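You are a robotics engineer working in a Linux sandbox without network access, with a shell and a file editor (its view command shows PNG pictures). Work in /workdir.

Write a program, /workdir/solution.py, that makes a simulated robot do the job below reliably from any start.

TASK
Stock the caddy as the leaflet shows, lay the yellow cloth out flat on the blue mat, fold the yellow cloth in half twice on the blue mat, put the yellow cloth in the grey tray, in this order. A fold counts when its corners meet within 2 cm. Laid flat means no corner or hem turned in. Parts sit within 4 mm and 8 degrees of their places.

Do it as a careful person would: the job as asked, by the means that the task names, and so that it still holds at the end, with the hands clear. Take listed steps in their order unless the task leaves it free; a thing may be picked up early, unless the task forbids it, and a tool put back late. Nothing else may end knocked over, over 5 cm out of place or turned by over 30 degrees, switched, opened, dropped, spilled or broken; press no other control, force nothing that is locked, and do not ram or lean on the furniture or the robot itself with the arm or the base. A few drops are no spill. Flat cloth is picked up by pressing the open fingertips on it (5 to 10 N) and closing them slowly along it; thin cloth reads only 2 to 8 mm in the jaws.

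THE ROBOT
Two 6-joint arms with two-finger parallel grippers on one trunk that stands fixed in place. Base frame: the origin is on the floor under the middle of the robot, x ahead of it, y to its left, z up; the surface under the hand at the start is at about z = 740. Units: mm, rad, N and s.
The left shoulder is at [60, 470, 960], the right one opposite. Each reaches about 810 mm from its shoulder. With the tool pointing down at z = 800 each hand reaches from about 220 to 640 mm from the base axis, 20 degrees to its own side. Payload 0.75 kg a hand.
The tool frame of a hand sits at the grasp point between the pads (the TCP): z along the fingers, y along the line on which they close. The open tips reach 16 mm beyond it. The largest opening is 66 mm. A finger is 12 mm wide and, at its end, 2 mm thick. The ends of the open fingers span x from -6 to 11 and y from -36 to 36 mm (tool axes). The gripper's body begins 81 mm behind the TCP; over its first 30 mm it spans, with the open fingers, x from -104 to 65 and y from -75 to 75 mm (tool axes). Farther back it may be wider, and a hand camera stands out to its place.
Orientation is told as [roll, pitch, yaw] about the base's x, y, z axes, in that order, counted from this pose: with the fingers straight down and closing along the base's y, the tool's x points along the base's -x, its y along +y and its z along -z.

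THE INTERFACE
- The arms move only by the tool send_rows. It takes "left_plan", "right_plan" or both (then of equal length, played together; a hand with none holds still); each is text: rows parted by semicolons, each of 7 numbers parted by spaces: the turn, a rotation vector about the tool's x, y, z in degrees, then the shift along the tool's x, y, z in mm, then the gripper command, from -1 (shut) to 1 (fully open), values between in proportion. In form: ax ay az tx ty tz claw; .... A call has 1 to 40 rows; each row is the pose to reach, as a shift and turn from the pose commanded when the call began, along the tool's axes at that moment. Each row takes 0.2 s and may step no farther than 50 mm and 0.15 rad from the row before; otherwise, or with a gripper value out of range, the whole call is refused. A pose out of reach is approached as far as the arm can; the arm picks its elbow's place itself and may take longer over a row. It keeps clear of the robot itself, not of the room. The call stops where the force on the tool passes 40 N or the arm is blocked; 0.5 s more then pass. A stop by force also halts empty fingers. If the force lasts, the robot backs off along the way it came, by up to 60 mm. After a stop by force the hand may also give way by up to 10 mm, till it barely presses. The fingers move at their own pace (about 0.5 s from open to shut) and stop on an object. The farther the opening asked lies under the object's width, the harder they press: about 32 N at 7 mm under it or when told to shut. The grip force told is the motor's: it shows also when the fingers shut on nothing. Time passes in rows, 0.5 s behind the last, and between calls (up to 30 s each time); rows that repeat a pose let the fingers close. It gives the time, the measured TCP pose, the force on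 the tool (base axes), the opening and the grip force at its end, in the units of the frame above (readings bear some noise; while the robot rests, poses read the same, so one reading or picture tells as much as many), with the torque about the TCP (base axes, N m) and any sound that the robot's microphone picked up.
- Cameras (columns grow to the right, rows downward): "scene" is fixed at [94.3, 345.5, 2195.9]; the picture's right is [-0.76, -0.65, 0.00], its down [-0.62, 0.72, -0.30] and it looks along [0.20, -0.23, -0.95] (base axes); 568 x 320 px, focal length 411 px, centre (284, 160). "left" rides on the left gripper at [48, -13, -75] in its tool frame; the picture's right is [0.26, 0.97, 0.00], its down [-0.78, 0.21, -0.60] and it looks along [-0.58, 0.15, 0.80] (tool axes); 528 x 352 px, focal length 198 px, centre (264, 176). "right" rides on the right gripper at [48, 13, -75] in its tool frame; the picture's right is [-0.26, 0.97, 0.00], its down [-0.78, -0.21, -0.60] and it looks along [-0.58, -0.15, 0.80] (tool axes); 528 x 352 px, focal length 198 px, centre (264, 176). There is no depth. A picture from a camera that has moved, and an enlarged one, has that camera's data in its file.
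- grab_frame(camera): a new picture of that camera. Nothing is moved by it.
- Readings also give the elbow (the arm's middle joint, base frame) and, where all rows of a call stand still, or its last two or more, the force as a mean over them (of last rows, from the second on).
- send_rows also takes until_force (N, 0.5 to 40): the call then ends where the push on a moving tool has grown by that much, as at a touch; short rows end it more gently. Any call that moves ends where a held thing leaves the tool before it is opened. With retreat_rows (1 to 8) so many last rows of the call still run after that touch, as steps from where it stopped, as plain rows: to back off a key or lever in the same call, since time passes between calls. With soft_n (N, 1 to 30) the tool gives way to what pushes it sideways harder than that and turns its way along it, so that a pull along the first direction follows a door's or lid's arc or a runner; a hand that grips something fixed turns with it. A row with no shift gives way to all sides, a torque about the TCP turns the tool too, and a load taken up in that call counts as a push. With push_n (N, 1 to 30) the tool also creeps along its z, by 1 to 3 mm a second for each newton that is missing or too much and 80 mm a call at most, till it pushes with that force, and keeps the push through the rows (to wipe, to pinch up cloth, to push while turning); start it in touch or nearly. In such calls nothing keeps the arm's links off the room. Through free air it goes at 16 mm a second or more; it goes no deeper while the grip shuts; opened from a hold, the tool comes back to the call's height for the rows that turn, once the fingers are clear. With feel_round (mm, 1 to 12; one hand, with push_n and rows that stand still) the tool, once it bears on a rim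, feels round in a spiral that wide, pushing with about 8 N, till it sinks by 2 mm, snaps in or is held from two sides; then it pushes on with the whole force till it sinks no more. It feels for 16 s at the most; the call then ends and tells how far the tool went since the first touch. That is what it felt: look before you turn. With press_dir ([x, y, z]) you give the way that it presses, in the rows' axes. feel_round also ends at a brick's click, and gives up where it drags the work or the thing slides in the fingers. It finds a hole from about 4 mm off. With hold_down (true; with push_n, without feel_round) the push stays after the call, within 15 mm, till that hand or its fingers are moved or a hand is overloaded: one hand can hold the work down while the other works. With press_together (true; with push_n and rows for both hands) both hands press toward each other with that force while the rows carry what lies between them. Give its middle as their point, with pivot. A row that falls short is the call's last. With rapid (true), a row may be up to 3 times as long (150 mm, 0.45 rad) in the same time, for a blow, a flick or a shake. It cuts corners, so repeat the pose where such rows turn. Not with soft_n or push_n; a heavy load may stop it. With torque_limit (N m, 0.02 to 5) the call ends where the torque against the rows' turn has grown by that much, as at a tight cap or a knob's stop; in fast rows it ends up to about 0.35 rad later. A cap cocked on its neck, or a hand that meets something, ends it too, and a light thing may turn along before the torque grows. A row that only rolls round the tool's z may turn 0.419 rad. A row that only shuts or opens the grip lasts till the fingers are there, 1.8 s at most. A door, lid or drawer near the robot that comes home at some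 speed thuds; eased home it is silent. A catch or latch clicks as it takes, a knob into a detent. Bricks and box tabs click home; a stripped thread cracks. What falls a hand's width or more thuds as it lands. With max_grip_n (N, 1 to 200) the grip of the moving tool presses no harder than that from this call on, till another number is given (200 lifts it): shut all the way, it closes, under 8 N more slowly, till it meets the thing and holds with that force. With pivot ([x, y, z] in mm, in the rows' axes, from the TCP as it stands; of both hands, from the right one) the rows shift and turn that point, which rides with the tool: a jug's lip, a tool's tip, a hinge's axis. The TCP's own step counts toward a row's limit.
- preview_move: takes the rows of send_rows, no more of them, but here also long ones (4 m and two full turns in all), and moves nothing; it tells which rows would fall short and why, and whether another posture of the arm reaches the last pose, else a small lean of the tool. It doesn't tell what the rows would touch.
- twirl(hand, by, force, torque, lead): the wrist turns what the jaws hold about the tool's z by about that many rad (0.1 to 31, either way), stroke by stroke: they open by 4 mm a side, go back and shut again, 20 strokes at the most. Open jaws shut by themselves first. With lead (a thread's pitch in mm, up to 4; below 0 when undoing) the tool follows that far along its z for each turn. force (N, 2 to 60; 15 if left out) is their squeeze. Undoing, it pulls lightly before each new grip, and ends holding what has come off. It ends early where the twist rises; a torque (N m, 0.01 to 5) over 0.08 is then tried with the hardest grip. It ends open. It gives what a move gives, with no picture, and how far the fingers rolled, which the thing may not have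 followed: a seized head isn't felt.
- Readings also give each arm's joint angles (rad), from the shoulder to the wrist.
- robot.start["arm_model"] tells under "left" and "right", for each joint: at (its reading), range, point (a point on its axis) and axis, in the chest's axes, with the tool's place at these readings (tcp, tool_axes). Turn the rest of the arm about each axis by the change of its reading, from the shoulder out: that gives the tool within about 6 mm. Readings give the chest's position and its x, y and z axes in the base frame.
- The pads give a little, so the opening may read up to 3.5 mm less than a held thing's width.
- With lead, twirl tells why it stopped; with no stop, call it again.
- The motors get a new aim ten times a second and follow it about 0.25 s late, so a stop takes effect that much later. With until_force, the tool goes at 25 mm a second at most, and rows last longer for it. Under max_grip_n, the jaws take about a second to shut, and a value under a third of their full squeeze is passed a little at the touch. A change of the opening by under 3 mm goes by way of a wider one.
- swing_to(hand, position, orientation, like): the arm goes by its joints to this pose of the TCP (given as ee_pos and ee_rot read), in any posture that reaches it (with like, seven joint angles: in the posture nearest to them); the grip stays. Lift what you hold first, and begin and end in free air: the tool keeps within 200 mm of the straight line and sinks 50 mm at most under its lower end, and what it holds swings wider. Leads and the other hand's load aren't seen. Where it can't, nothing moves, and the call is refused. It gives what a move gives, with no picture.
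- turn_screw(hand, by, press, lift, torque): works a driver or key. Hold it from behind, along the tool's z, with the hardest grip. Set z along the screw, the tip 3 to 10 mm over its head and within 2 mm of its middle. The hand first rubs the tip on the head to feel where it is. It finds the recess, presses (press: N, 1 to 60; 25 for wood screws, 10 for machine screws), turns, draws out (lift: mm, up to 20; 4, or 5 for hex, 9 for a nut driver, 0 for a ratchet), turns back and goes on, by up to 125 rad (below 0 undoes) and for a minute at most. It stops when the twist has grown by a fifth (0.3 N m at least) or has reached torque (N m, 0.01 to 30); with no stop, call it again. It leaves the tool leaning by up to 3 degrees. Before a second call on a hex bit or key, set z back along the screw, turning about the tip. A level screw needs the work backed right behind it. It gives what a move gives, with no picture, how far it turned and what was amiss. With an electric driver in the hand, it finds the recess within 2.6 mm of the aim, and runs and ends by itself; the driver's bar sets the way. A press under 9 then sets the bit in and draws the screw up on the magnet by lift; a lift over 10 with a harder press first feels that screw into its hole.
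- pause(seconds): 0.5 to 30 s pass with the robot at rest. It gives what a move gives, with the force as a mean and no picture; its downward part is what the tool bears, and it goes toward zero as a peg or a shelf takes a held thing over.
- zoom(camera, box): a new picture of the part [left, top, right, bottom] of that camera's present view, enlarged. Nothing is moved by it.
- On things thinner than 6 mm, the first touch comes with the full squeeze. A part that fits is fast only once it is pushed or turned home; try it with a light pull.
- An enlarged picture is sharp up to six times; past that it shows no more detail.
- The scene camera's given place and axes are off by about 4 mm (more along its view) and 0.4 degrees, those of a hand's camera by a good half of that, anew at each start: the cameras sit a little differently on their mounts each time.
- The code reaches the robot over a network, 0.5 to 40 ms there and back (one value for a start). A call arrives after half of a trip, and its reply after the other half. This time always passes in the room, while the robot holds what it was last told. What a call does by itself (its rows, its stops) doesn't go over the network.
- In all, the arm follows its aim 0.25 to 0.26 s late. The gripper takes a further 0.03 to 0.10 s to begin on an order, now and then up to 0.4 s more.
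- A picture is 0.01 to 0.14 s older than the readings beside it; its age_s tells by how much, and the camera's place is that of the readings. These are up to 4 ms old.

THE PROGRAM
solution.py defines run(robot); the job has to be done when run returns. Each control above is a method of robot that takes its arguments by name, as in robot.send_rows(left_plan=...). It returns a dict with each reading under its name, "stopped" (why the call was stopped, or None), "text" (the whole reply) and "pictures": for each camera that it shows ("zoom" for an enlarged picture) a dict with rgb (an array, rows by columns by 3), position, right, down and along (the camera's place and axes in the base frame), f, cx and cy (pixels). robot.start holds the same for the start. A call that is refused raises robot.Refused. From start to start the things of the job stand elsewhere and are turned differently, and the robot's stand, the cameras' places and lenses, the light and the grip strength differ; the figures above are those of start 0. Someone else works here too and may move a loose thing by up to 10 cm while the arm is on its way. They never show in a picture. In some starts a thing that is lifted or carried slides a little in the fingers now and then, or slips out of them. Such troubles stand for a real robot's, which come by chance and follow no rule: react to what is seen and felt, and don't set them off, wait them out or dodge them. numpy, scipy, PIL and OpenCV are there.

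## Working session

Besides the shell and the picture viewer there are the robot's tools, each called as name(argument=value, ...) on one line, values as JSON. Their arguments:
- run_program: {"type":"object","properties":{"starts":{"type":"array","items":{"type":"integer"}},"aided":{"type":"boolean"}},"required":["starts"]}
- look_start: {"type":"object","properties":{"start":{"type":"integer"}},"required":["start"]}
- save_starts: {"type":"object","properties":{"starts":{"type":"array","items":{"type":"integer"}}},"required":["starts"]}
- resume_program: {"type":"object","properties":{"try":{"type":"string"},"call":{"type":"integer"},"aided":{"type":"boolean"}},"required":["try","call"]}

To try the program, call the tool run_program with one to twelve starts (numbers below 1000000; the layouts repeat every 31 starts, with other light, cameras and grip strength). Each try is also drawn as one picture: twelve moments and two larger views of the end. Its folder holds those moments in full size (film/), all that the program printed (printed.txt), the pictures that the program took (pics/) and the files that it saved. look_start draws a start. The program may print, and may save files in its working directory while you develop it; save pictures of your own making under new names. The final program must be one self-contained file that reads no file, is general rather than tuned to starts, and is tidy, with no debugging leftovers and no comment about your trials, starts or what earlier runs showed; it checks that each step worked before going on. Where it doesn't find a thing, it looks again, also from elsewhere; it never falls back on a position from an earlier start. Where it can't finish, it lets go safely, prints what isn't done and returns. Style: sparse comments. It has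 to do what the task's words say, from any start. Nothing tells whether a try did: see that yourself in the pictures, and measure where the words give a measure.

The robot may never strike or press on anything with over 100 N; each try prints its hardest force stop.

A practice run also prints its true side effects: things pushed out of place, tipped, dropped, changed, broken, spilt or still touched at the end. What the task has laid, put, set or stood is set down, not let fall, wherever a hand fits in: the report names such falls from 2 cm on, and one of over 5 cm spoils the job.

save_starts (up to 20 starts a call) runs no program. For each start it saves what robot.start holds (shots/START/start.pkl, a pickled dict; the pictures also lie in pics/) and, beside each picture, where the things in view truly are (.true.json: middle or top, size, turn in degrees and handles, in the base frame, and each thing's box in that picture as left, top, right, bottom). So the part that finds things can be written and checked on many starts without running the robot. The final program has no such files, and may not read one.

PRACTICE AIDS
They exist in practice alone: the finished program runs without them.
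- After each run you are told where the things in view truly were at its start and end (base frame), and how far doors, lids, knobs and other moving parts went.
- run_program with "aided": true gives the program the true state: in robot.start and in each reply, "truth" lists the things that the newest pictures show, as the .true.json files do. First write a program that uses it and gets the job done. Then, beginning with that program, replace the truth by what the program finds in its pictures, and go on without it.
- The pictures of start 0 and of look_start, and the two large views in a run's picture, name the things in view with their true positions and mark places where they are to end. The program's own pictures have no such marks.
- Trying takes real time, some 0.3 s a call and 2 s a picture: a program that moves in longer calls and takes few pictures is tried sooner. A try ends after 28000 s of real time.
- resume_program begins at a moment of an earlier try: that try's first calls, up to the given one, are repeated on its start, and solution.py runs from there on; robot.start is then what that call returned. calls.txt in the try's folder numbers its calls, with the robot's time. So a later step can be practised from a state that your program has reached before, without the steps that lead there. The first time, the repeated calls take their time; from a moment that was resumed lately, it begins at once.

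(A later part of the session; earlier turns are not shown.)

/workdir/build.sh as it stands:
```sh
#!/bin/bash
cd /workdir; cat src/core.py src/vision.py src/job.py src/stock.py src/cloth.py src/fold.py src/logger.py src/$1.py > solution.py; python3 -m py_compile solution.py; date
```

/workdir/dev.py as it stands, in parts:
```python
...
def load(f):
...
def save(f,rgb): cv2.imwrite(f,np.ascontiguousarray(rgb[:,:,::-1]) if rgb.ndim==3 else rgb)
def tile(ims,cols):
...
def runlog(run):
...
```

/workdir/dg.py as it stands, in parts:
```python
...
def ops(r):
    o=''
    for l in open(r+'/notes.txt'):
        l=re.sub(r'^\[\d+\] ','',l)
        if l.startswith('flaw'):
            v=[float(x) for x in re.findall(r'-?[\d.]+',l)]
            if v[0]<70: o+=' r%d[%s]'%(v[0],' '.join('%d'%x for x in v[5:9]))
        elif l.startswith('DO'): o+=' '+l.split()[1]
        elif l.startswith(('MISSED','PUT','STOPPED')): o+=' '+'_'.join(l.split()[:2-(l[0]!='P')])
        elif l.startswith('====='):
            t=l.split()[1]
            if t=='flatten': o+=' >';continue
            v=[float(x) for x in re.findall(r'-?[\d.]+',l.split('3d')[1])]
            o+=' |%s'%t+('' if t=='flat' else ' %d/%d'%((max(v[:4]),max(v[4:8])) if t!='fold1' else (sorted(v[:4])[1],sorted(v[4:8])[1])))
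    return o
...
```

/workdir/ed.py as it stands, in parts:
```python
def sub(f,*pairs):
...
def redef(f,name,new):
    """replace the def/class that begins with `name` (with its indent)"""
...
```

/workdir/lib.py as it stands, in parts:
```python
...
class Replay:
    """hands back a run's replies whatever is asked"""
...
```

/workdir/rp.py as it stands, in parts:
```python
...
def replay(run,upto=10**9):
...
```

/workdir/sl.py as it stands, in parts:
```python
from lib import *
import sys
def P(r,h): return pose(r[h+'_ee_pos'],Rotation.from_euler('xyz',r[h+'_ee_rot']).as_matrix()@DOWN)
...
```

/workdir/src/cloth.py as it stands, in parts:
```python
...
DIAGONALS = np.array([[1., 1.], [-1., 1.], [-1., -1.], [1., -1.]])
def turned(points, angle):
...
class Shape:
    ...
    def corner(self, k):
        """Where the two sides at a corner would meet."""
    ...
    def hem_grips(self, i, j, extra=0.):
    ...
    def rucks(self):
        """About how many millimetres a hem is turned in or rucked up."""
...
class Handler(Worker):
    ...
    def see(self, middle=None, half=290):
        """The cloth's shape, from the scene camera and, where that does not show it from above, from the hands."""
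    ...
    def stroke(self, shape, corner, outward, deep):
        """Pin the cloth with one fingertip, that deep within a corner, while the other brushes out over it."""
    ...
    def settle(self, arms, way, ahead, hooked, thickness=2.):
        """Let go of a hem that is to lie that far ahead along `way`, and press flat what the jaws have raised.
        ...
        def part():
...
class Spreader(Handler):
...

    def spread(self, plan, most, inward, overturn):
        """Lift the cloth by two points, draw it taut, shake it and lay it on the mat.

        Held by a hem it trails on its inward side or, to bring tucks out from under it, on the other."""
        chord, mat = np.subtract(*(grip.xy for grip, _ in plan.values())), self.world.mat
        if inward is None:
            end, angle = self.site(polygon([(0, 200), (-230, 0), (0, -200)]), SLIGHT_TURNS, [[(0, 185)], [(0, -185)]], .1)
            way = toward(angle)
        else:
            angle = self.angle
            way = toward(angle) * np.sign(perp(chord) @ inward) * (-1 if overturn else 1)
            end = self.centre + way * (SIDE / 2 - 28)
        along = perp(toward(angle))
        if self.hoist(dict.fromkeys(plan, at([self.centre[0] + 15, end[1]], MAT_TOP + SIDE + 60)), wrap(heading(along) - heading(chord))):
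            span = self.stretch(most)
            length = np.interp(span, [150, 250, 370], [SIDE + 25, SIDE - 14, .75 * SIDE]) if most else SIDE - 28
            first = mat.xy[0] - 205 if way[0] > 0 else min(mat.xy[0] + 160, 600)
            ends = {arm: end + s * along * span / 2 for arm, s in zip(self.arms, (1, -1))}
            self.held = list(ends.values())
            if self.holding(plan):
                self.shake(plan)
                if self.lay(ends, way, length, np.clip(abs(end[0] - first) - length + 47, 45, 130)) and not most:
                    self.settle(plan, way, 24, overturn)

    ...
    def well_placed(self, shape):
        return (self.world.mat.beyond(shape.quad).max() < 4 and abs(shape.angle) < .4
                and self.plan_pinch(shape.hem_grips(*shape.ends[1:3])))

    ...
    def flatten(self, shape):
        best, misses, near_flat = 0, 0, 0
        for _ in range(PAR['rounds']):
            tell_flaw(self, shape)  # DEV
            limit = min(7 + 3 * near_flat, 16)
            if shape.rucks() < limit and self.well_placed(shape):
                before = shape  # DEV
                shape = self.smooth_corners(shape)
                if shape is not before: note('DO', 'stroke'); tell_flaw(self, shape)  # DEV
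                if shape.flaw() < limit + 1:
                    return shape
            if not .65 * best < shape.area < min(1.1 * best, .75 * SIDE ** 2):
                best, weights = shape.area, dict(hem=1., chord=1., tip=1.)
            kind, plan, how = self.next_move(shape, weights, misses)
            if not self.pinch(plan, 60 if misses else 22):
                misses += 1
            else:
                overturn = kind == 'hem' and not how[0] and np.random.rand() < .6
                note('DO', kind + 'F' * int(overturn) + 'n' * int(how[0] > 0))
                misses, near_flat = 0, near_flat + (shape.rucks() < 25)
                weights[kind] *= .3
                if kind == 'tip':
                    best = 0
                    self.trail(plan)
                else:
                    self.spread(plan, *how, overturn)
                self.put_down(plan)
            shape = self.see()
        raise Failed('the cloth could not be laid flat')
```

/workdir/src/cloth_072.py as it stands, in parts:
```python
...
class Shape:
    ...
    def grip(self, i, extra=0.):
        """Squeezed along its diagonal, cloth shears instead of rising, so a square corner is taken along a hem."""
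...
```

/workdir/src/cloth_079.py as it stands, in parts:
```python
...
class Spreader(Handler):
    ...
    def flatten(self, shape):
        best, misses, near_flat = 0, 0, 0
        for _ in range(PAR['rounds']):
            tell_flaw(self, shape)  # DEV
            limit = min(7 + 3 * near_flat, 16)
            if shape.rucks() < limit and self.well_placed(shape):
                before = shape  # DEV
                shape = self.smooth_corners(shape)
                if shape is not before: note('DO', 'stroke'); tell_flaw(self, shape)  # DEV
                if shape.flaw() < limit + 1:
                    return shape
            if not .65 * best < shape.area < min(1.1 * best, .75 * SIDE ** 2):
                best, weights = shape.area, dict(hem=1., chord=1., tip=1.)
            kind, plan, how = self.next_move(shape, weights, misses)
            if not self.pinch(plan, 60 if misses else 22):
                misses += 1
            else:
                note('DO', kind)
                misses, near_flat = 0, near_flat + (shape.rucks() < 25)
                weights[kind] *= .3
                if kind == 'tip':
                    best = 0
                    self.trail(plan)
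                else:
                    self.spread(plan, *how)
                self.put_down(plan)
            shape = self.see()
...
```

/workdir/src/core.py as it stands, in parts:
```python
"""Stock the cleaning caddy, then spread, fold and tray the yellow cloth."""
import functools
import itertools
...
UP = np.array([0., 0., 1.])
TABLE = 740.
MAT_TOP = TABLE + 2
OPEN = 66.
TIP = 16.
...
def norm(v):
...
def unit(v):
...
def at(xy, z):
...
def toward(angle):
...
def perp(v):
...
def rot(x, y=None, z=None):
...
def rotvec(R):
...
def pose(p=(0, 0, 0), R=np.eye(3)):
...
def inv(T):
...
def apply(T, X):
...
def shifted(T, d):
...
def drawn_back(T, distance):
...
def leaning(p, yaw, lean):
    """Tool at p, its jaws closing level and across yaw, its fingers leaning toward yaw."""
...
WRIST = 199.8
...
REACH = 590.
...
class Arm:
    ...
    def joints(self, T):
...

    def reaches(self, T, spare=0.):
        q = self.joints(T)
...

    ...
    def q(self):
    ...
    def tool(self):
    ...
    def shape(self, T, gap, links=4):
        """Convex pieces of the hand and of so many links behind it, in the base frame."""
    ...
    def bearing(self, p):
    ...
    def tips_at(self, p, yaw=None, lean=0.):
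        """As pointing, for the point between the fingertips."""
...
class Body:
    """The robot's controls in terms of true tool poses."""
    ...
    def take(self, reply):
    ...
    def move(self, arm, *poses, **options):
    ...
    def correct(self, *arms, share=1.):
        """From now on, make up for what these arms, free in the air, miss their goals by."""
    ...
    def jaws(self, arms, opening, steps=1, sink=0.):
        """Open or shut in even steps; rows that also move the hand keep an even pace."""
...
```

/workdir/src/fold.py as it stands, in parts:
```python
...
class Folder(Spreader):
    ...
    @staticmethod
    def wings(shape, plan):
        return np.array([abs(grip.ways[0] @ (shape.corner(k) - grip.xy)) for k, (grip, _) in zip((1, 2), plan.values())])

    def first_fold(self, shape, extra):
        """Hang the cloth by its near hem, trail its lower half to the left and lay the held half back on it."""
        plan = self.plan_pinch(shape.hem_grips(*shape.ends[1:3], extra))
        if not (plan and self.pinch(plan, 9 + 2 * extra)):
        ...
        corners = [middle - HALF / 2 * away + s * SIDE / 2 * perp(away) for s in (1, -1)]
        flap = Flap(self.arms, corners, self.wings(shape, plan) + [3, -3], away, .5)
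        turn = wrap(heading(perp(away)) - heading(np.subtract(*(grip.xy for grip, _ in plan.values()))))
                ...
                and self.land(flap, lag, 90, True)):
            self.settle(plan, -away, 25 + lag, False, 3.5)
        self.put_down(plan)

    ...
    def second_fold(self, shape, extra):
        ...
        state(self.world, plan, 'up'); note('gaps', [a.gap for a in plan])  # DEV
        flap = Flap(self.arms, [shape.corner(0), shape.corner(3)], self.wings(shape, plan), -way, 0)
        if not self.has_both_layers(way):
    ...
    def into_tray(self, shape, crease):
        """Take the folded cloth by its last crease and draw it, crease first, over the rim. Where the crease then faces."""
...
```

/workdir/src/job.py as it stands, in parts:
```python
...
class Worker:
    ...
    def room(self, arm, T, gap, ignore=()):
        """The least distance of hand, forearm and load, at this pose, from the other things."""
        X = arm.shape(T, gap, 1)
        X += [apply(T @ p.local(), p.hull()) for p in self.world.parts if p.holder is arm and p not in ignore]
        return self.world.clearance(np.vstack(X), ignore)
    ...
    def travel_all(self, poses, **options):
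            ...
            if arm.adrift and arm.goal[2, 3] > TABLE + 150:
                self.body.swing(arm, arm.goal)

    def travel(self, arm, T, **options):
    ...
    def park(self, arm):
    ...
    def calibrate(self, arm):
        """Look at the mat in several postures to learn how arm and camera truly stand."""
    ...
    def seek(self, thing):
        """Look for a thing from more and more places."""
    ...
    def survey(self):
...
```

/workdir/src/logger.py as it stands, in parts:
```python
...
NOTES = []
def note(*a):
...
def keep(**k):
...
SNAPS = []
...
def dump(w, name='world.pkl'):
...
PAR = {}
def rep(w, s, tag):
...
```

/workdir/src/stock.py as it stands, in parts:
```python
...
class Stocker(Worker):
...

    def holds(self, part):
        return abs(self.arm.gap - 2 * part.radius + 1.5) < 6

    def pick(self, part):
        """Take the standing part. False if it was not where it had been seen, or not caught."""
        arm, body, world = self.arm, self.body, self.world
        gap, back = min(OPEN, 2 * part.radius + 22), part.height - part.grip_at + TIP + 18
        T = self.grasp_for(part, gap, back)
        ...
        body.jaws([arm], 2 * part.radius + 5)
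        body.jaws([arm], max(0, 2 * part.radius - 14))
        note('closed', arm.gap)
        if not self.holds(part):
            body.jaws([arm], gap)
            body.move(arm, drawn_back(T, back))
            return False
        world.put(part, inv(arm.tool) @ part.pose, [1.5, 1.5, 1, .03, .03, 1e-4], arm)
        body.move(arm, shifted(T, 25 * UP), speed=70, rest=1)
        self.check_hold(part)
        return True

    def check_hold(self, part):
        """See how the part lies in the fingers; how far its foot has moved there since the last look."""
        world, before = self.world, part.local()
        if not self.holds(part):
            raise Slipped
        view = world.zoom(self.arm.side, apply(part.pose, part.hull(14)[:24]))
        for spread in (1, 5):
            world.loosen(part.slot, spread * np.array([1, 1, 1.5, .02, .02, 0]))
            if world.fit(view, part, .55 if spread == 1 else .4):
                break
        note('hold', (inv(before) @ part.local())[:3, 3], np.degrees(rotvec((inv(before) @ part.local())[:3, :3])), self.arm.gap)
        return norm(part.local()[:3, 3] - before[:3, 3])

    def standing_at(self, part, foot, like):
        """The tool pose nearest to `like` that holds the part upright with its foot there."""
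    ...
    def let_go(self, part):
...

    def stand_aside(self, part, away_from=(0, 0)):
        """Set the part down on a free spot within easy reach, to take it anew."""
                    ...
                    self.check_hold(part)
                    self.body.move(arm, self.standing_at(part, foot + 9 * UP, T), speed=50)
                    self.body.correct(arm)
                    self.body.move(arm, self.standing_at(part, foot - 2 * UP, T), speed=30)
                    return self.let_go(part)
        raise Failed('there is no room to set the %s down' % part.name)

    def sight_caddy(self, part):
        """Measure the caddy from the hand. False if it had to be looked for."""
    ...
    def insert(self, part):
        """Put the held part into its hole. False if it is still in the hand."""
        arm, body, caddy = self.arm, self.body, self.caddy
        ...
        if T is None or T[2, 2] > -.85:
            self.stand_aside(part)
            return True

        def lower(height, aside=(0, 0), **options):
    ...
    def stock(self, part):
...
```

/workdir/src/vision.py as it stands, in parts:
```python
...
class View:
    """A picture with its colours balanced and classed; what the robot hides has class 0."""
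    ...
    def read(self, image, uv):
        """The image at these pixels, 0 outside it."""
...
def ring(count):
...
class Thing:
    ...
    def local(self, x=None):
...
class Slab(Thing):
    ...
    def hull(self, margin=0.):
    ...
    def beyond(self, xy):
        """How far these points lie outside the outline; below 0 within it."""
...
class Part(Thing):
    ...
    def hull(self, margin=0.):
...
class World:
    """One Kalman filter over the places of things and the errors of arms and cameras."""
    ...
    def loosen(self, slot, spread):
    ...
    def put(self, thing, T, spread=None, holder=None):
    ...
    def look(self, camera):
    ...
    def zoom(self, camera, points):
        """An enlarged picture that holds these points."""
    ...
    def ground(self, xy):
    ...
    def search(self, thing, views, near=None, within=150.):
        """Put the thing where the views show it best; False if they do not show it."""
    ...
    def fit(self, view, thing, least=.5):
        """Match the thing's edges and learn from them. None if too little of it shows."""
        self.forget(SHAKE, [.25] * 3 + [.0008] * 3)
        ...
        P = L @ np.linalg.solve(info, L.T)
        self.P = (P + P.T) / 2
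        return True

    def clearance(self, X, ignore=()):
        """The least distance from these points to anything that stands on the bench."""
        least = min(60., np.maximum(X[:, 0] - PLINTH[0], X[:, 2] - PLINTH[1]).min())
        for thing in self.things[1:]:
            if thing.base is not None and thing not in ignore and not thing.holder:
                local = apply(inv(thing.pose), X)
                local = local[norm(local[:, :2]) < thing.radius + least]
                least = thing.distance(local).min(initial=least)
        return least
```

```bash
cd /workdir && cat > hs.py <<'E'
import glob,re,sys,numpy as np,collections
D=collections.defaultdict(list)
for r in sorted(sum([glob.glob('runs/%s*'%a) for a in sys.argv[1:]],[])):
    N=open(r+'/notes.txt').read().split('\n')
    for i,l in enumerate(N):
        if '] hold' in l:
            m=re.search(r'fit (.*) left (\d+) / (\d+)',N[i-1])
            if m: D[m[1]].append((int(m[2])/int(m[3]),int(m[3]),r[5:]+':'+l[1:l.index(']')]))
            else: D['none'].append((0,0,r[5:]))
for k,v in D.items():
    v.sort();print(k,len(v),np.percentile([x[0] for x in v],[5,25,50]).round(2),int(np.median([x[1] for x in v])),[(round(x[0],2),x[2]) for x in v[:3]])
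E
python3 hs.py 076 079 089; grep -n "^\[\(5[3-9]\|6[0-9]\|7[0-3]\)\]" runs/089_start100/notes.txt | grep -v "fit caddy" | cut -c1-150 | tr -s ' ' | head -24; echo; grep -n "^\[3[0-5]\]" runs/089_start99/notes.txt | cut -c1-150 | tr -s ' '; python3 rp.py 089_start100:58:60 089_start99:30:34:35 >/dev/null
```

```text
alcohol dispenser 103 [0.94 0.96 0.98] 55 [(0.91, '079_start72:30'), (0.94, '089_start80:34'), (0.94, '089_start96:33')]
flux remover can 102 [0.88 0.94 0.97] 69 [(0.59, '089_start100:63'), (0.64, '089_start100:60'), (0.73, '089_start100:58')]
lacquer bottle 95 [0.76 0.94 0.97] 63 [(0.61, '079_start79:102'), (0.62, '089_start95:94'), (0.62, '079_start79:97')]
swab tube 99 [0.88 0.92 0.95] 67 [(0.87, '076_start68:111'), (0.88, '079_start74:162'), (0.88, '076_start65:116')]
flux bottle 95 [0.92 0.94 0.97] 62 [(0.85, '089_start95:151'), (0.87, '076_start69:138'), (0.89, '076_start69:143')]
solder tube 99 [0.95 0.98 1.  ] 47 [(0.65, '079_start64:174'), (0.67, '079_start64:176'), (0.92, '079_start81:167')]
88:[53] down [-0.91 -0.09 0.65] [ 1.3 -0.3 1.8]
89:[54] down [ 0.23 -0.34 -0.62] [1.4 0. 1.8]
90:[56] closed 41.00
91:[58] fit flux remover can left 54 / 74 rms 1.00 y 1.64 d [ 0.81 -1.59 0.41 -0.83 -2.49 -0. ]
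92:[58] hold [ 0.81 -1.59 0.41] [-0.83 -2.5 -0. ] 41.20
93:[58] best flux remover can 13.95
94:[60] fit flux remover can left 47 / 74 rms 0.84 y 1.97 d [-1.58 0.7 -0.33 0.47 1.06 -0. ]
95:[60] hold [-1.59 0.71 -0.25] [ 0.47 1.07 -0. ] 41.20
97:[62] lower 46.00 [ 3.96 -4.61 50.89] [-0.73 0.35] [ 1. -2.9 12.6] [ 0.66 1. 1. -1. -1. 1. ]
98:[63] fit flux remover can left 44 / 75 rms 0.83 y 2.59 d [-2.25 -0.26 -0.5 -0.21 1.73 -0. ]
99:[63] hold [-2.26 -0.26 -0.45] [-0.21 1.74 0.01] 41.20
101:[65] lower 39.00 [ 5.83 -10.98 48.5 ] [-1.6 1.37] [ 3.6 -7.1 21.4] [ 1. 0.26 1. -1. -1. 1. ]
102:[66] lower 35.00 [ 4.42 -9.4 43.74] [-1.75 1.22] [ 1. -7.5 28.6] [ 1. 1. 1. 1. -1. -0.58]
103:[67] lower 31.50 [ 2.77 -2.44 34.33] [-0.77 0.09] [ 0.4 -7.3 27.5] [ 1. 1. 1. 1. -0.32 -1. ]
104:[68] lower 21.00 [ 2.01 -2.53 22.83] [-0.42 0.33] [ 1.8 -7.7 27.3] [ 1. 1. 1. -0.85 -1. -1. ]
105:[69] lower -2 [-2.92 3.01 -7.17] [ 0.56 -0.55] [ 5.6 -5. 8.1] [ 1. 1. 1. 0.09 -1. -1. ]

74:[31] fit alcohol dispenser left 47 / 50 rms 0.30 y 1.13 d [ 0.1 -1.32 1.23 -0.12 -0.18 0. ]
75:[31] hold [ 0.1 -1.32 1.23] [-0.12 -0.18 0. ] 50.90
76:[31] best alcohol dispenser 12.14
77:[33] SLIPPED time_s: 56.8
```

View /workdir/v/a.png

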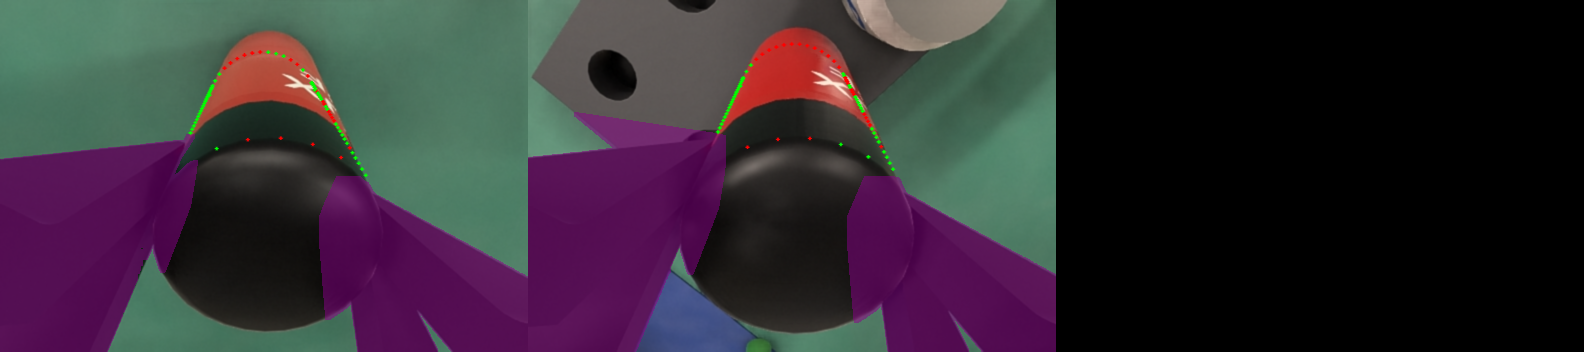

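```bash
cd /workdir && cat > q.py <<'E'
from dev import *
L=runlog('runs/089_start99')
for i in range(29,41):
    l=L[i];r=l['reply'];t=[t for t in r.get('truth',[]) if 'alcohol' in t['name']]
    print(i+1,l['call'],r.get('stopped'),r.get('left_finger_gap'),r.get('left_ee_pos'),[{k:v for k,v in x.items() if k not in('name','box','size')} for x in t][:1])
print(L[31]['reply']['text'][-300:])
E
python3 q.py | cut -c1-260; grep -c SLIPPED runs/0[3-8]*/notes.txt | grep -v ":0"; grep "^\[\(9[0-9]\|10[0-4]\)\].*\(hold\|lacq\)" runs/079_start79/notes.txt | tr -s ' ' | cut -c1-120;  grep "^\[17[0-9]\].*\(hold\|sold\)" runs/079_start64/notes.txt | tr -s ' ' | cut -c1-120; python3 rp.py 079_start79:97:102 089_start95:94 079_start64:174 >/dev/null
```

```text
30 send_rows None 50.9 [606.9, 276.7, 821.3] [{'centre': [608.0, 276.0, 812.0], 'yaw': 121.0, 'tilt': 0, 'foot_top_z': [763.0, 861.0]}]
31 zoom None None None [{'centre': [608.0, 276.0, 812.0], 'yaw': 121.0, 'tilt': 0, 'foot_top_z': [763.0, 861.0]}]
32 send_rows stopped in row 9 (left hand): the held thing left the tool; the commanded pose is now the measured one 38.0 [475.6, 285.2, 925.0] [{'centre': [605.0, 258.0, 789.0], 'yaw': 114.0, 'tilt': 0, 'foot_top_z': [740.0, 838.0]}]
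33 swing_to None 38.0 [477.2, 285.4, 925.7] [{'centre': [605.0, 258.0, 789.0], 'yaw': 114.0, 'tilt': 0, 'foot_top_z': [740.0, 838.0]}]
34 send_rows None 65.9 [477.3, 285.3, 925.7] [{'centre': [605.0, 258.0, 789.0], 'yaw': 114.0, 'tilt': 0, 'foot_top_z': [740.0, 838.0]}]
35 send_rows None 65.9 [349.2, 100.4, 1048.4] [{'centre': [605.0, 258.0, 789.0], 'yaw': 114.0, 'tilt': 0, 'foot_top_z': [740.0, 838.0]}]
36 grab_frame None None None [{'centre': [605.0, 258.0, 789.0], 'yaw': 114.0, 'tilt': 0, 'foot_top_z': [740.0, 838.0]}]
37 send_rows None 65.9 [452.5, 431.1, 1050.6] [{'centre': [605.0, 258.0, 789.0], 'yaw': 114.0, 'tilt': 0, 'foot_top_z': [740.0, 838.0]}]
38 grab_frame None None None [{'centre': [605.0, 258.0, 789.0], 'yaw': 114.0, 'tilt': 0, 'foot_top_z': [740.0, 838.0]}]
39 zoom None None None [{'centre': [605.0, 258.0, 789.0], 'yaw': 114.0, 'tilt': 0, 'foot_top_z': [740.0, 838.0]}]
40 send_rows None 65.9 [598.6, 260.3, 870.8] [{'centre': [586.0, 315.0, 789.0], 'yaw': 114.0, 'tilt': 0, 'foot_top_z': [740.0, 838.0]}]
41 grab_frame None None None [{'centre': [586.0, 315.0, 789.0], 'yaw': 114.0, 'tilt': 0, 'foot_top_z': [740.0, 838.0]}]
bow: [78.1, -481.2, 1264.9]
left joints allow a turn about the tool's z of: [2.967, -2.967]
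chest position: [-0.1, 0.2, 960.1]
chest axes: [[1.0, 0.0001, 0.0], [-0.0001, 1.0, 0.0], [0.0, 0.0, 1.0]]
stopped in row 9 (left hand): the held thing left the tool; the commanded pose is now the measured one
runs/089_start99/notes.txt:1
[90] fit lacquer bottle left 96 / 97 rms 0.75 y 1.31 d [-1.23 0.46 -0.15 -0.03 -0.04 -0. ]
[97] fit lacquer bottle left 45 / 72 rms 0.90 y 2.33 d [-0.34 1.2 -3.29 0.76 -1.72 -0. ]
[97] hold [-0.34 1.2 -3.29] [ 0.76 -1.73 -0. ] 36.40
[97] best lacquer bottle 10.01
[99] fit lacquer bottle left 46 / 71 rms 0.59 y 1.62 d [ 0.28 0.07 -2.64 -0.28 0.42 0. ]
[99] hold [ 0.2 0.03 -2.64] [-0.28 0.42 0. ] 36.40
[102] fit lacquer bottle left 45 / 74 rms 0.65 y 1.44 d [-0.19 0.07 -2.39 0.27 0.93 -0. ]
[102] hold [-0.24 0.05 -2.39] [ 0.27 0.93 -0.01] 36.40
[174] fit solder tube left 31 / 48 rms 0.60 y 0.75 d [-0.44 -1.22 -0.01 -0.2 -0.13 0. ]
[174] hold [-0.44 -1.22 -0.01] [-0.2 -0.13 0. ] 18.00
[174] best solder tube 11.57
[174] best solder tube 13.43
[176] fit solder tube left 33 / 49 rms 0.35 y 1.53 d [-0.08 0.07 -3.41 -0.58 -0.29 -0. ]
[176] hold [-0.09 0.08 -3.41] [-0.58 -0.29 0. ] 18.00
```

View /workdir/v/a.png

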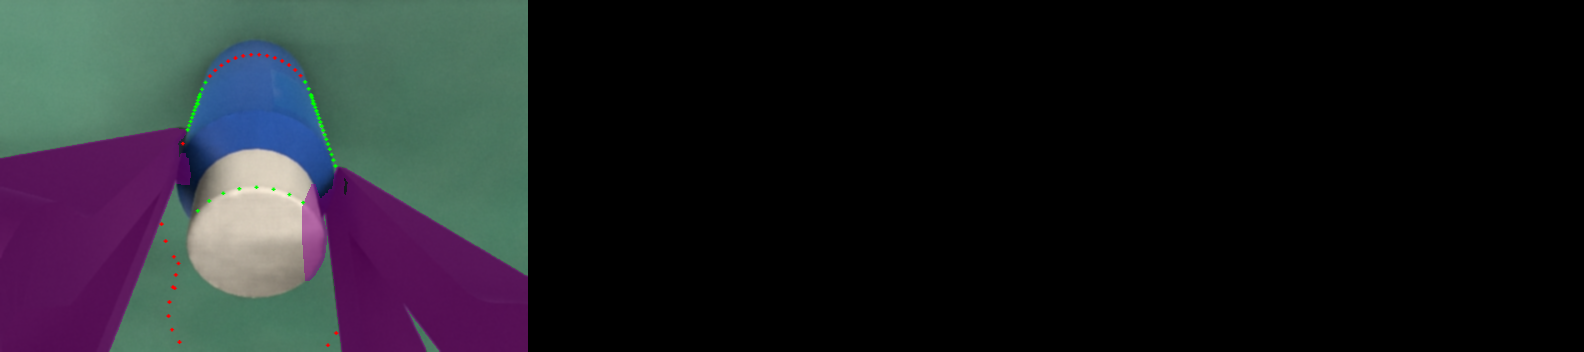

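```bash
cd /workdir
cp src/cloth.py src/cloth_089.py; cp src/fold.py src/fold_089.py
cat > e.py <<'E'
from ed import *
sub('vision','''Match the thing's edges and learn from them. None if too little of it shows.''','''Match the thing's edges and learn from them: the share that match, or None if too little of it shows.''',
'''        self.P = (P + P.T) / 2
        return True''','''        self.P = (P + P.T) / 2
        return good.mean()

    def fit_best(self, view, thing, guesses, spread):
        """Fit from each of these poses, and keep the best match."""
        x, P, trials = self.x.copy(), self.P, []
        for T in guesses:
            self.x[:], self.P = x, P.copy()
            self.put(thing, T, spread, thing.holder)
            trials.append((self.fit(view, thing, .4) or 0, T, self.x.copy(), self.P))
        share, thing.base, self.x[:], self.P = max(trials, key=lambda trial: trial[0])
        return share''')
sub('job','p.hull()) for p in self.world.parts if p.holder','p.hull(16)) for p in self.world.parts if p.holder',
'''                self.body.swing(arm, arm.goal)''','''                with contextlib.suppress(self.body.robot.Refused):
                    self.body.swing(arm, arm.goal)''')
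sub('core','import functools','import contextlib\nimport functools')
redef('stock','    def holds','')
redef('stock','    def check_hold','''
    def check_hold(self, part):
        """See how the part lies in the fingers. False if it has slid too far to be put into its hole."""
        world, held = self.world, part.local()
        if not self.arm.grips:
            raise Slipped
        world.loosen(part.slot, [1, 1, 1.5, .02, .02, 0])
        if not world.fit(world.zoom(self.arm.side, apply(part.pose, part.hull(14)[:24])), part, .83):
            guesses = [pose(R=rot(0, swing, 0)) @ drawn_back(held, slide)
                       for swing in (0, -.25, .25) for slide in (0, 7, 14, 21, 28, 36)]
            note('GLOBAL', world.fit_best(world.look(self.arm.side), part, guesses, [3, 3, 3, .05, .05, 1e-4]))
        note('hold', (inv(held) @ part.local())[:3, 3], np.degrees(rotvec((inv(held) @ part.local())[:3, :3])), self.arm.gap)
        return inv(part.local())[2, 3] < part.grip_at + 14
''')
sub('stock','''        body.jaws([arm], max(0, 2 * part.radius - 14))
        note('closed', arm.gap)
        if not self.holds(part):''','''        body.jaws([arm], 0)
        note('closed', arm.gap)
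        if abs(arm.gap - 2 * part.radius + 1.5) > 6:''',
'''        body.move(arm, shifted(T, 25 * UP), speed=70, rest=1)
        self.check_hold(part)
        return True''','''        body.move(arm, shifted(T, 25 * UP), speed=70, rest=1)
        return self.check_hold(part) or self.stand_aside(part)''',
'''            if not self.holds(part):
                raise Slipped
            note('lower\'''','''            if not arm.grips:
                raise Slipped
            note('lower\'''',
'''            self.stand_aside(part)
            return True
''','''            return self.stand_aside(part)
''','False if it is still in the hand.','True if it was let go there.',
'''        self.check_hold(part)
        if not self.sight_caddy(part):
            return False
        lower(depth + 18, speed=90, rest=1)
        body.correct(arm)
        self.check_hold(part)
        if not self.sight_caddy(part):
            return False
        for height, share in ((11, .8), (7, .6), (3.5, .5)):
            lower(depth + height, speed=30)
''','''        if not self.check_hold(part):
            return self.stand_aside(part)
        if not self.sight_caddy(part):
            return False
        lower(depth + 18, speed=90, rest=1)
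        body.correct(arm)
        if not (self.check_hold(part) and self.sight_caddy(part)):
            return False
        for height, share in ((11, .8), (7, .6), (3.5, .5)):
            if lower(depth + height, speed=30)[2] > depth + height + 7:
                return False
''')
s=open('src/stock.py').read().replace('\n\n\n    def pick','\n\n    def pick');open('src/stock.py','w').write(s)
E
python3 e.py
cat > rp2.py <<'E'
# rp2.py run:call:partindex -> test the global hold search on a logged picture
from lib import *
import sys
ims=[]
for a in sys.argv[1:]:
    run,c,k=a.split(':');c=int(c);r=Replay('runs/'+run);b=Body(r);w=World(b);p=w.parts[int(k)]
    j=max(i for i in range(c) if 'left_ee_pos' in r.L[i]['reply']);b.take(r.L[j]['reply']);arm=b.left
    w.put(p,inv(arm.tool)@pose(arm.tool[:3,3]-p.grip_at*UP),None,arm);held=p.local()
    v=View(w,'left',load(r.L[c-1]['file']));NOTES.clear();SNAPS.clear();t=_tm.time()
    sh=w.fit_best(v,p,[pose(R=rot(0,s,0))@drawn_back(held,d) for s in (0,-.25,.25) for d in (0,7,14,21,28,36)],[3,3,3,.05,.05,1e-4])
    S=[eval(re.search(r'\d+ / \d+',n)[0]) for n in NOTES];print(a,round(sh,2),np.array(S).round(2),(inv(p.local())[2,3]-p.grip_at).round(),round(_tm.time()-t,1))
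    ims.append(SNAPS[int(np.argmax(S))][2])
save('v/a.png',cv2.resize(tile(ims,3),None,fx=.7,fy=.7,interpolation=cv2.INTER_AREA))
E
sed -i 's/^import sys/import sys,time as _tm/' rp2.py; python3 rp2.py 089_start100:58:1 079_start79:97:2 089_start95:94:2 079_start64:174:5 089_start99:31:0 089_start95:151:4; grep -h "lower \(39\|35\|31\)" runs/0[78]9*/notes.txt | tr -d '[]' | awk '{print $6-$3}' | sort -n | tail -8 | tr '\n' ' '
```

```text
089_start100:58:1 0.96 [0.72 0.93 0.6  0.79 0.95 0.96 0.65 0.54 0.43 0.41 0.24 0.43 0.33 0.3  0.29 0.24 0.45 0.41] 25.0 0.5
079_start79:97:2 0.99 [0.68 0.68 0.81 0.99 0.99 0.99 0.81 0.72 0.77 0.88 0.88 0.88 0.69 0.23 0.47 0.46 0.47 0.45] 23.0 0.5
089_start95:94:2 1.0 [0.69 0.78 1.   1.   1.   1.   0.56 0.7  0.46 0.46 0.45 0.46 0.36 0.32 0.47 0.47 0.48 0.36] 22.0 0.5
079_start64:174:5 0.98 [0.63 0.67 0.65 0.7  0.62 0.55 0.95 0.98 0.53 0.56 0.49 0.46 0.67 0.71 0.72 0.68 0.57 0.44] 1.0 0.4
089_start99:31:0 0.96 [0.96 0.96 0.93 0.65 0.55 0.53 0.96 0.92 0.6  0.68 0.59 0.65 0.15 0.21 0.17 0.14 0.19 0.17] 0.0 0.5
089_start95:151:4 0.85 [0.85 0.85 0.69 0.46 0.48 0.41 0.74 0.48 0.49 0.43 0.48 0.5  0.5  0.47 0.27 0.26 0.28 0.32] -1.0 0.6
1.28 1.29 1.49 1.55 2.83 3.37 8.74 9.5 
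```

View /workdir/v/a.png

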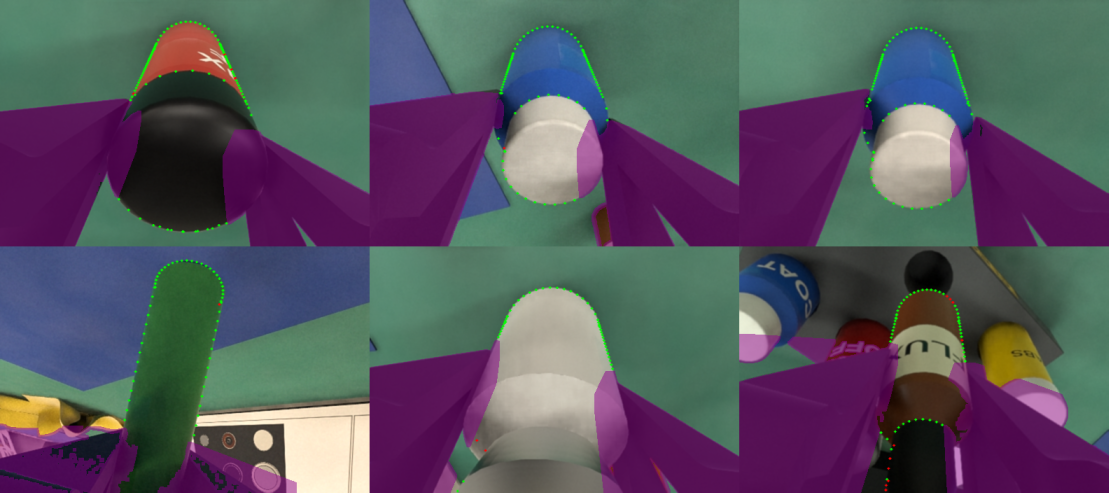

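```bash
cd /workdir && cat > e.py <<'E'
from ed import *
sub('stock','or self.stand_aside(part)','or self.set_down(part, part.xy)',
'''                    self.body.move(arm, self.standing_at(part, foot + 9 * UP, T), speed=50)
                    self.body.correct(arm)
                    self.body.move(arm, self.standing_at(part, foot - 2 * UP, T), speed=30)
                    return self.let_go(part)
''','''                    return self.set_down(part, xy)
''','''    def stand_aside(''','''    def set_down(self, part, xy):
        arm, foot = self.arm, at(xy, self.world.ground(xy))
        self.body.move(arm, self.standing_at(part, foot + 9 * UP, arm.goal), speed=50)
        self.body.correct(arm)
        self.body.move(arm, self.standing_at(part, foot - 2 * UP, arm.goal), speed=30)
        self.let_go(part)

    def stand_aside(''')
E
python3 e.py; cat > q.py <<'E'
from rp import *
b,w,k=replay('runs/089_start80');p=w.parts[5];arm=b.left
print(p.xy,[(q.name,q.stocked) for q in w.parts][3:],w.leaflet.xy,w.leaflet.yaw,[t for t in b.robot.start['truth'] if 'leaf' in t['name']])
gap,back=min(OPEN,2*p.radius+22),p.height-p.grip_at+TIP+18;P=apply(p.pose,p.grip_at*UP)
for spin in (-.5,-.26,0,.26,.5):
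  o=[]
  for lean in np.arange(.5,1.3,.1):
    T=leaning(P,arm.bearing(P)+spin,lean);B=drawn_back(T,back)
    o.append('%d%d q%.2f r%d t%d'%(arm.reaches(T),arm.reaches(B),arm.joints(T)[4],k.room(arm,T,gap,[p]),np.vstack(arm.shape(T,gap,0))[:,2].min()-TABLE))
  print(spin,o)
E
python3 q.py; grep -h "search leaf" runs/089_start80/notes.txt runs/0*_start{18,49}/notes.txt; python3 -c "
import json,glob
print([t for t in json.load(open(glob.glob('shots/18/pics/*scene.true.json')[0])) if 'leaf' in t['name']])"
```

```text
end 68 AssertionError((69, 'grab_frame', 'send_rows'))
[772.1  361.38] [('swab tube', False), ('flux bottle', False), ('solder tube', False)] [736.  48.] 0.0 [{'name': 'leaflet', 'centre': [739.0, 44.0, 873.0], 'size': [420.0, 193.0, 265.0], 'yaw': -89.0, 'tilt': 0, 'foot_top_z': [740.0, 1005.0]}]
-0.5 ['00 q1.12 r44 t42', '00 q1.03 r49 t43', '01 q0.95 r53 t43', '01 q0.79 r49 t44', '01 q0.66 r38 t45', '01 q0.60 r28 t43', '01 q0.58 r21 t34', '01 q0.61 r20 t24']
-0.26 ['00 q1.06 r32 t42', '01 q0.95 r35 t43', '01 q0.73 r38 t43', '01 q0.53 r36 t44', '01 q0.39 r20 t45', '01 q0.31 r5 t43', '00 q0.31 r-6 t34', '00 q0.38 r-15 t24']
0 ['00 q1.04 r23 t42', '01 q0.92 r24 t43', '01 q0.64 r25 t43', '01 q0.42 r26 t44', '00 q0.23 r21 t45', '00 q0.06 r3 t43', '00 q0.11 r-11 t34', '00 q0.26 r-14 t24']
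0.26 ['00 q1.06 r13 t42', '01 q0.95 r12 t43', '01 q0.73 r12 t43', '01 q0.53 r11 t44', '01 q0.39 r11 t45', '01 q0.31 r6 t43', '00 q0.31 r-6 t34', '00 q0.38 r-15 t24']
0.5 ['00 q1.12 r2 t42', '00 q1.03 r0 t43', '01 q0.95 r-2 t43', '01 q0.79 r-4 t44', '01 q0.66 r-5 t45', '01 q0.60 r-7 t43', '01 q0.58 r-8 t34', '01 q0.61 r-8 t24']
[23] search leaflet [736.  48.] -0.00 0.80 3681
[17] search leaflet [736.  40.] -0.00 0.91 3343
[17] search leaflet [736.  32.] -0.00 0.91 3195
[19] search leaflet [736.  40.] -0.00 0.91 3127grep: runs/0*_start49/notes.txt: No such file or directory
Traceback (most recent call last):
  File "<string>", line 3, in <module>
    print([t for t in json.load(open(glob.glob('shots/18/pics/*scene.true.json')[0])) if 'leaf' in t['name']])
                                                                                                   ~^^^^^^^^
TypeError: string indices must be integers, not 'str'
```

```bash
cd /workdir && cat >> q.py <<'E'
print(arm.limits.T)
for lean in (.7,.8,.9): print(arm.joints(leaning(P,arm.bearing(P)-.26,lean)))
E
python3 q.py | tail -5
```

```text
[[-3.05 -1.82  0.03 -3.05 -1.83 -3.05]
 [ 3.05  1.22  3.11  3.05  2.2   3.05]]
[-0.1   1.22  0.54 -0.3   0.73  0.47]
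[-0.09  1.14  0.74 -0.46  0.53  0.64]
[-0.08  1.1   0.87 -0.74  0.39  0.91]
```

```bash
cd /workdir && cat > e.py <<'E'
from ed import *
redef('core','    def reaches','''
    def reaches(self, T):
        q, spare = self.joints(T), [.15, .08, .15, .15, .15, .15]
        return (norm(T[:3, 3] - WRIST * T[:3, 2] - self.shoulder) < REACH + 3 and q[4] > .15 and abs(q[3]) < 1.9
                and (q > self.limits[:, 0] + spare).all() and (q < self.limits[:, 1] - spare).all())
''')
sub('cloth','def spread(self, plan, most, inward, overturn):','def spread(self, plan, most, inward):',
'(-1 if overturn else 1)','(1 if most else -1)','self.settle(plan, way, 24, overturn)','self.settle(plan, way, 24, True)',
'''                overturn = kind == 'hem' and not how[0] and np.random.rand() < .6
                note('DO', kind + 'F' * int(overturn) + 'n' * int(how[0] > 0))''','''                note('DO', kind + 'n' * int(how[0] > 0 and kind == 'hem'))''',
'self.spread(plan, *how, overturn)','self.spread(plan, *how)',
'shape.hem_grips(*shape.ends[1:3])','shape.hem_grips(*shape.ends[[3, 0]])',
'if shape.rucks() < limit and self.well_placed(shape):','if shape.rucks() < 20 and self.well_placed(shape):',
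'limit = min(7 + 3 * near_flat, 16)','limit = min(7 + 1.5 * near_flat, 14)')
sub('fold','''    def wings(shape, plan):
        return np.array([abs(grip.ways[0] @ (shape.corner(k) - grip.xy)) for k, (grip, _) in zip((1, 2), plan.values())])''',
'''    def wings(shape, corners, plan):
        return np.array([abs(grip.ways[0] @ (shape.corner(k) - grip.xy)) for k, (grip, _) in zip(corners, plan.values())])''',
'by its near hem, trail its lower half to the left and lay the held half back on it','by its far hem, trail its lower half to the left and turn the held half back over it',
'shape.hem_grips(*shape.ends[1:3], extra)','shape.hem_grips(*shape.ends[[3, 0]], extra)',
'self.wings(shape, plan) + [3, -3]','self.wings(shape, (0, 3), plan) + [3, -3]','self.wings(shape, plan), -way','self.wings(shape, (1, 2), plan), -way',
'self.settle(plan, -away, 25 + lag, False, 3.5)','self.settle(plan, -away, 25 + lag, True, 3.5)')
E
python3 e.py; cat > src/exp25.py <<'E'
BASE=dict(rounds=13,lag1=6,lag2=3)
def closeups(f,s,ks,tag):
    a=f.body.right
    for k in ks:
        p=s.quad[k];out=unit(p-s.middle);f.world.zoom('scene',at(p-60*out,MAT_TOP)+ring(8)*60);keep(far=(tag,p))
    for k in ks:
        p=s.quad[k];q=at(p-toward(a.bearing(p))*0,MAT_TOP+95)
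        f.travel(a,a.tips_at(q),opening=OPEN);v=f.world.look('right');keep(close=tag,spot=p,cam=v.pose())
def cycle(f,w,s):
    s=f.flatten(s);rep(w,s,'flat')
    for fn,tag,a,ks in ((f.first_fold,'fold1',250,[2,3]),(f.second_fold,'fold2',185,[3])):
        for extra in (0,5,9):
            fn(s,extra);s=f.see();rep(w,s,tag)
            if s.area<a*a: break
        if np.random.rand()<.6:
            for k in ks:
                f.stroke(s,s.corner(k),unit(turned(DIAGONALS[k],s.angle)),46)
            s=f.see();rep(w,s,'str'+tag[-1])
        closeups(f,s,ks,tag)
    c=f.into_tray(s,np.array([-1,0]));s=f.see(w.tray.xy+[0,100]);rep(w,s,'tray');note('in',w.tray.beyond(s.points).max(),s.middle-w.tray.xy)
    k=(unit(s.quad-s.middle)@(perp(c)-c)).argmax()
    f.stroke(s,s.corner(k),unit(turned(DIAGONALS[k],s.angle)),46);s=f.see(w.tray.xy+[0,100]);rep(w,s,'str3');closeups(f,s,[k],'tray')
    return s
@logged
def run(robot):
    PAR.update(BASE);np.random.seed(int(abs(robot.start['left_ee_pos'][0]*977+robot.start['right_ee_pos'][1]*131)));ch=np.random.choice
    b=Body(robot);w=World(b);k=Stocker(b,w)
    k.survey()
    for p in w.parts:
        note('==',p.name,b.reply['time_s']);k.stock(p)
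    k.park(b.left);k.calibrate(b.right);k.seek(w.tray);dump(w)
    f=Folder(b,w);s=f.see(w.mat.xy+[100,-200],380)
    for _ in range(2):
        note('===== flatten',b.reply['time_s'])
        s=cycle(f,w,s)
E
sed -i 's/exp24/exp25/' t.py; python3 t.py 2>&1 | tail -14; python3 q.py | sed -n 4p; ./build.sh exp25; sed -i "s/if t!='fold1' else/if t not in('fold1','str1') else/" dg.py
```

```text
[0] corners [[548.0, 22.0], [537.0, -110.0]] guess [[ 551.   22.] [ 543. -110.]] 127 [0, 1]
---
074_start45
into_tray
---
032_start36
flatten
[0] flaw 199.10 [ 99. 275.  57. 262.] [ 1.  8. 31. 31.] over 56.96 [ 12. -92.]
[0] plan 9.47 [('left', [393.0, 29.0], -88, 0, 30), ('right', [491.0, -221.0], 0, 28, 30)]
---
032_start44
flatten
[0] flaw 151.47 [  4. 399.   4. 398.] [59. 59. 59. 59.] over 19.82 [90. 26.]
[0] plan 3.40 [('left', [589.0, 228.0], 0, 0, 30), ('right', [447.0, 49.0], -88, 17, 30)]
-0.26 ['00 q1.06 r32 t42', '01 q0.95 r35 t43', '01 q0.73 r38 t43', '11 q0.53 r36 t44', '11 q0.39 r20 t45', '11 q0.31 r5 t43', '10 q0.31 r-6 t34', '00 q0.38 r-15 t24']
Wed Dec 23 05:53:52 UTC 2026
```

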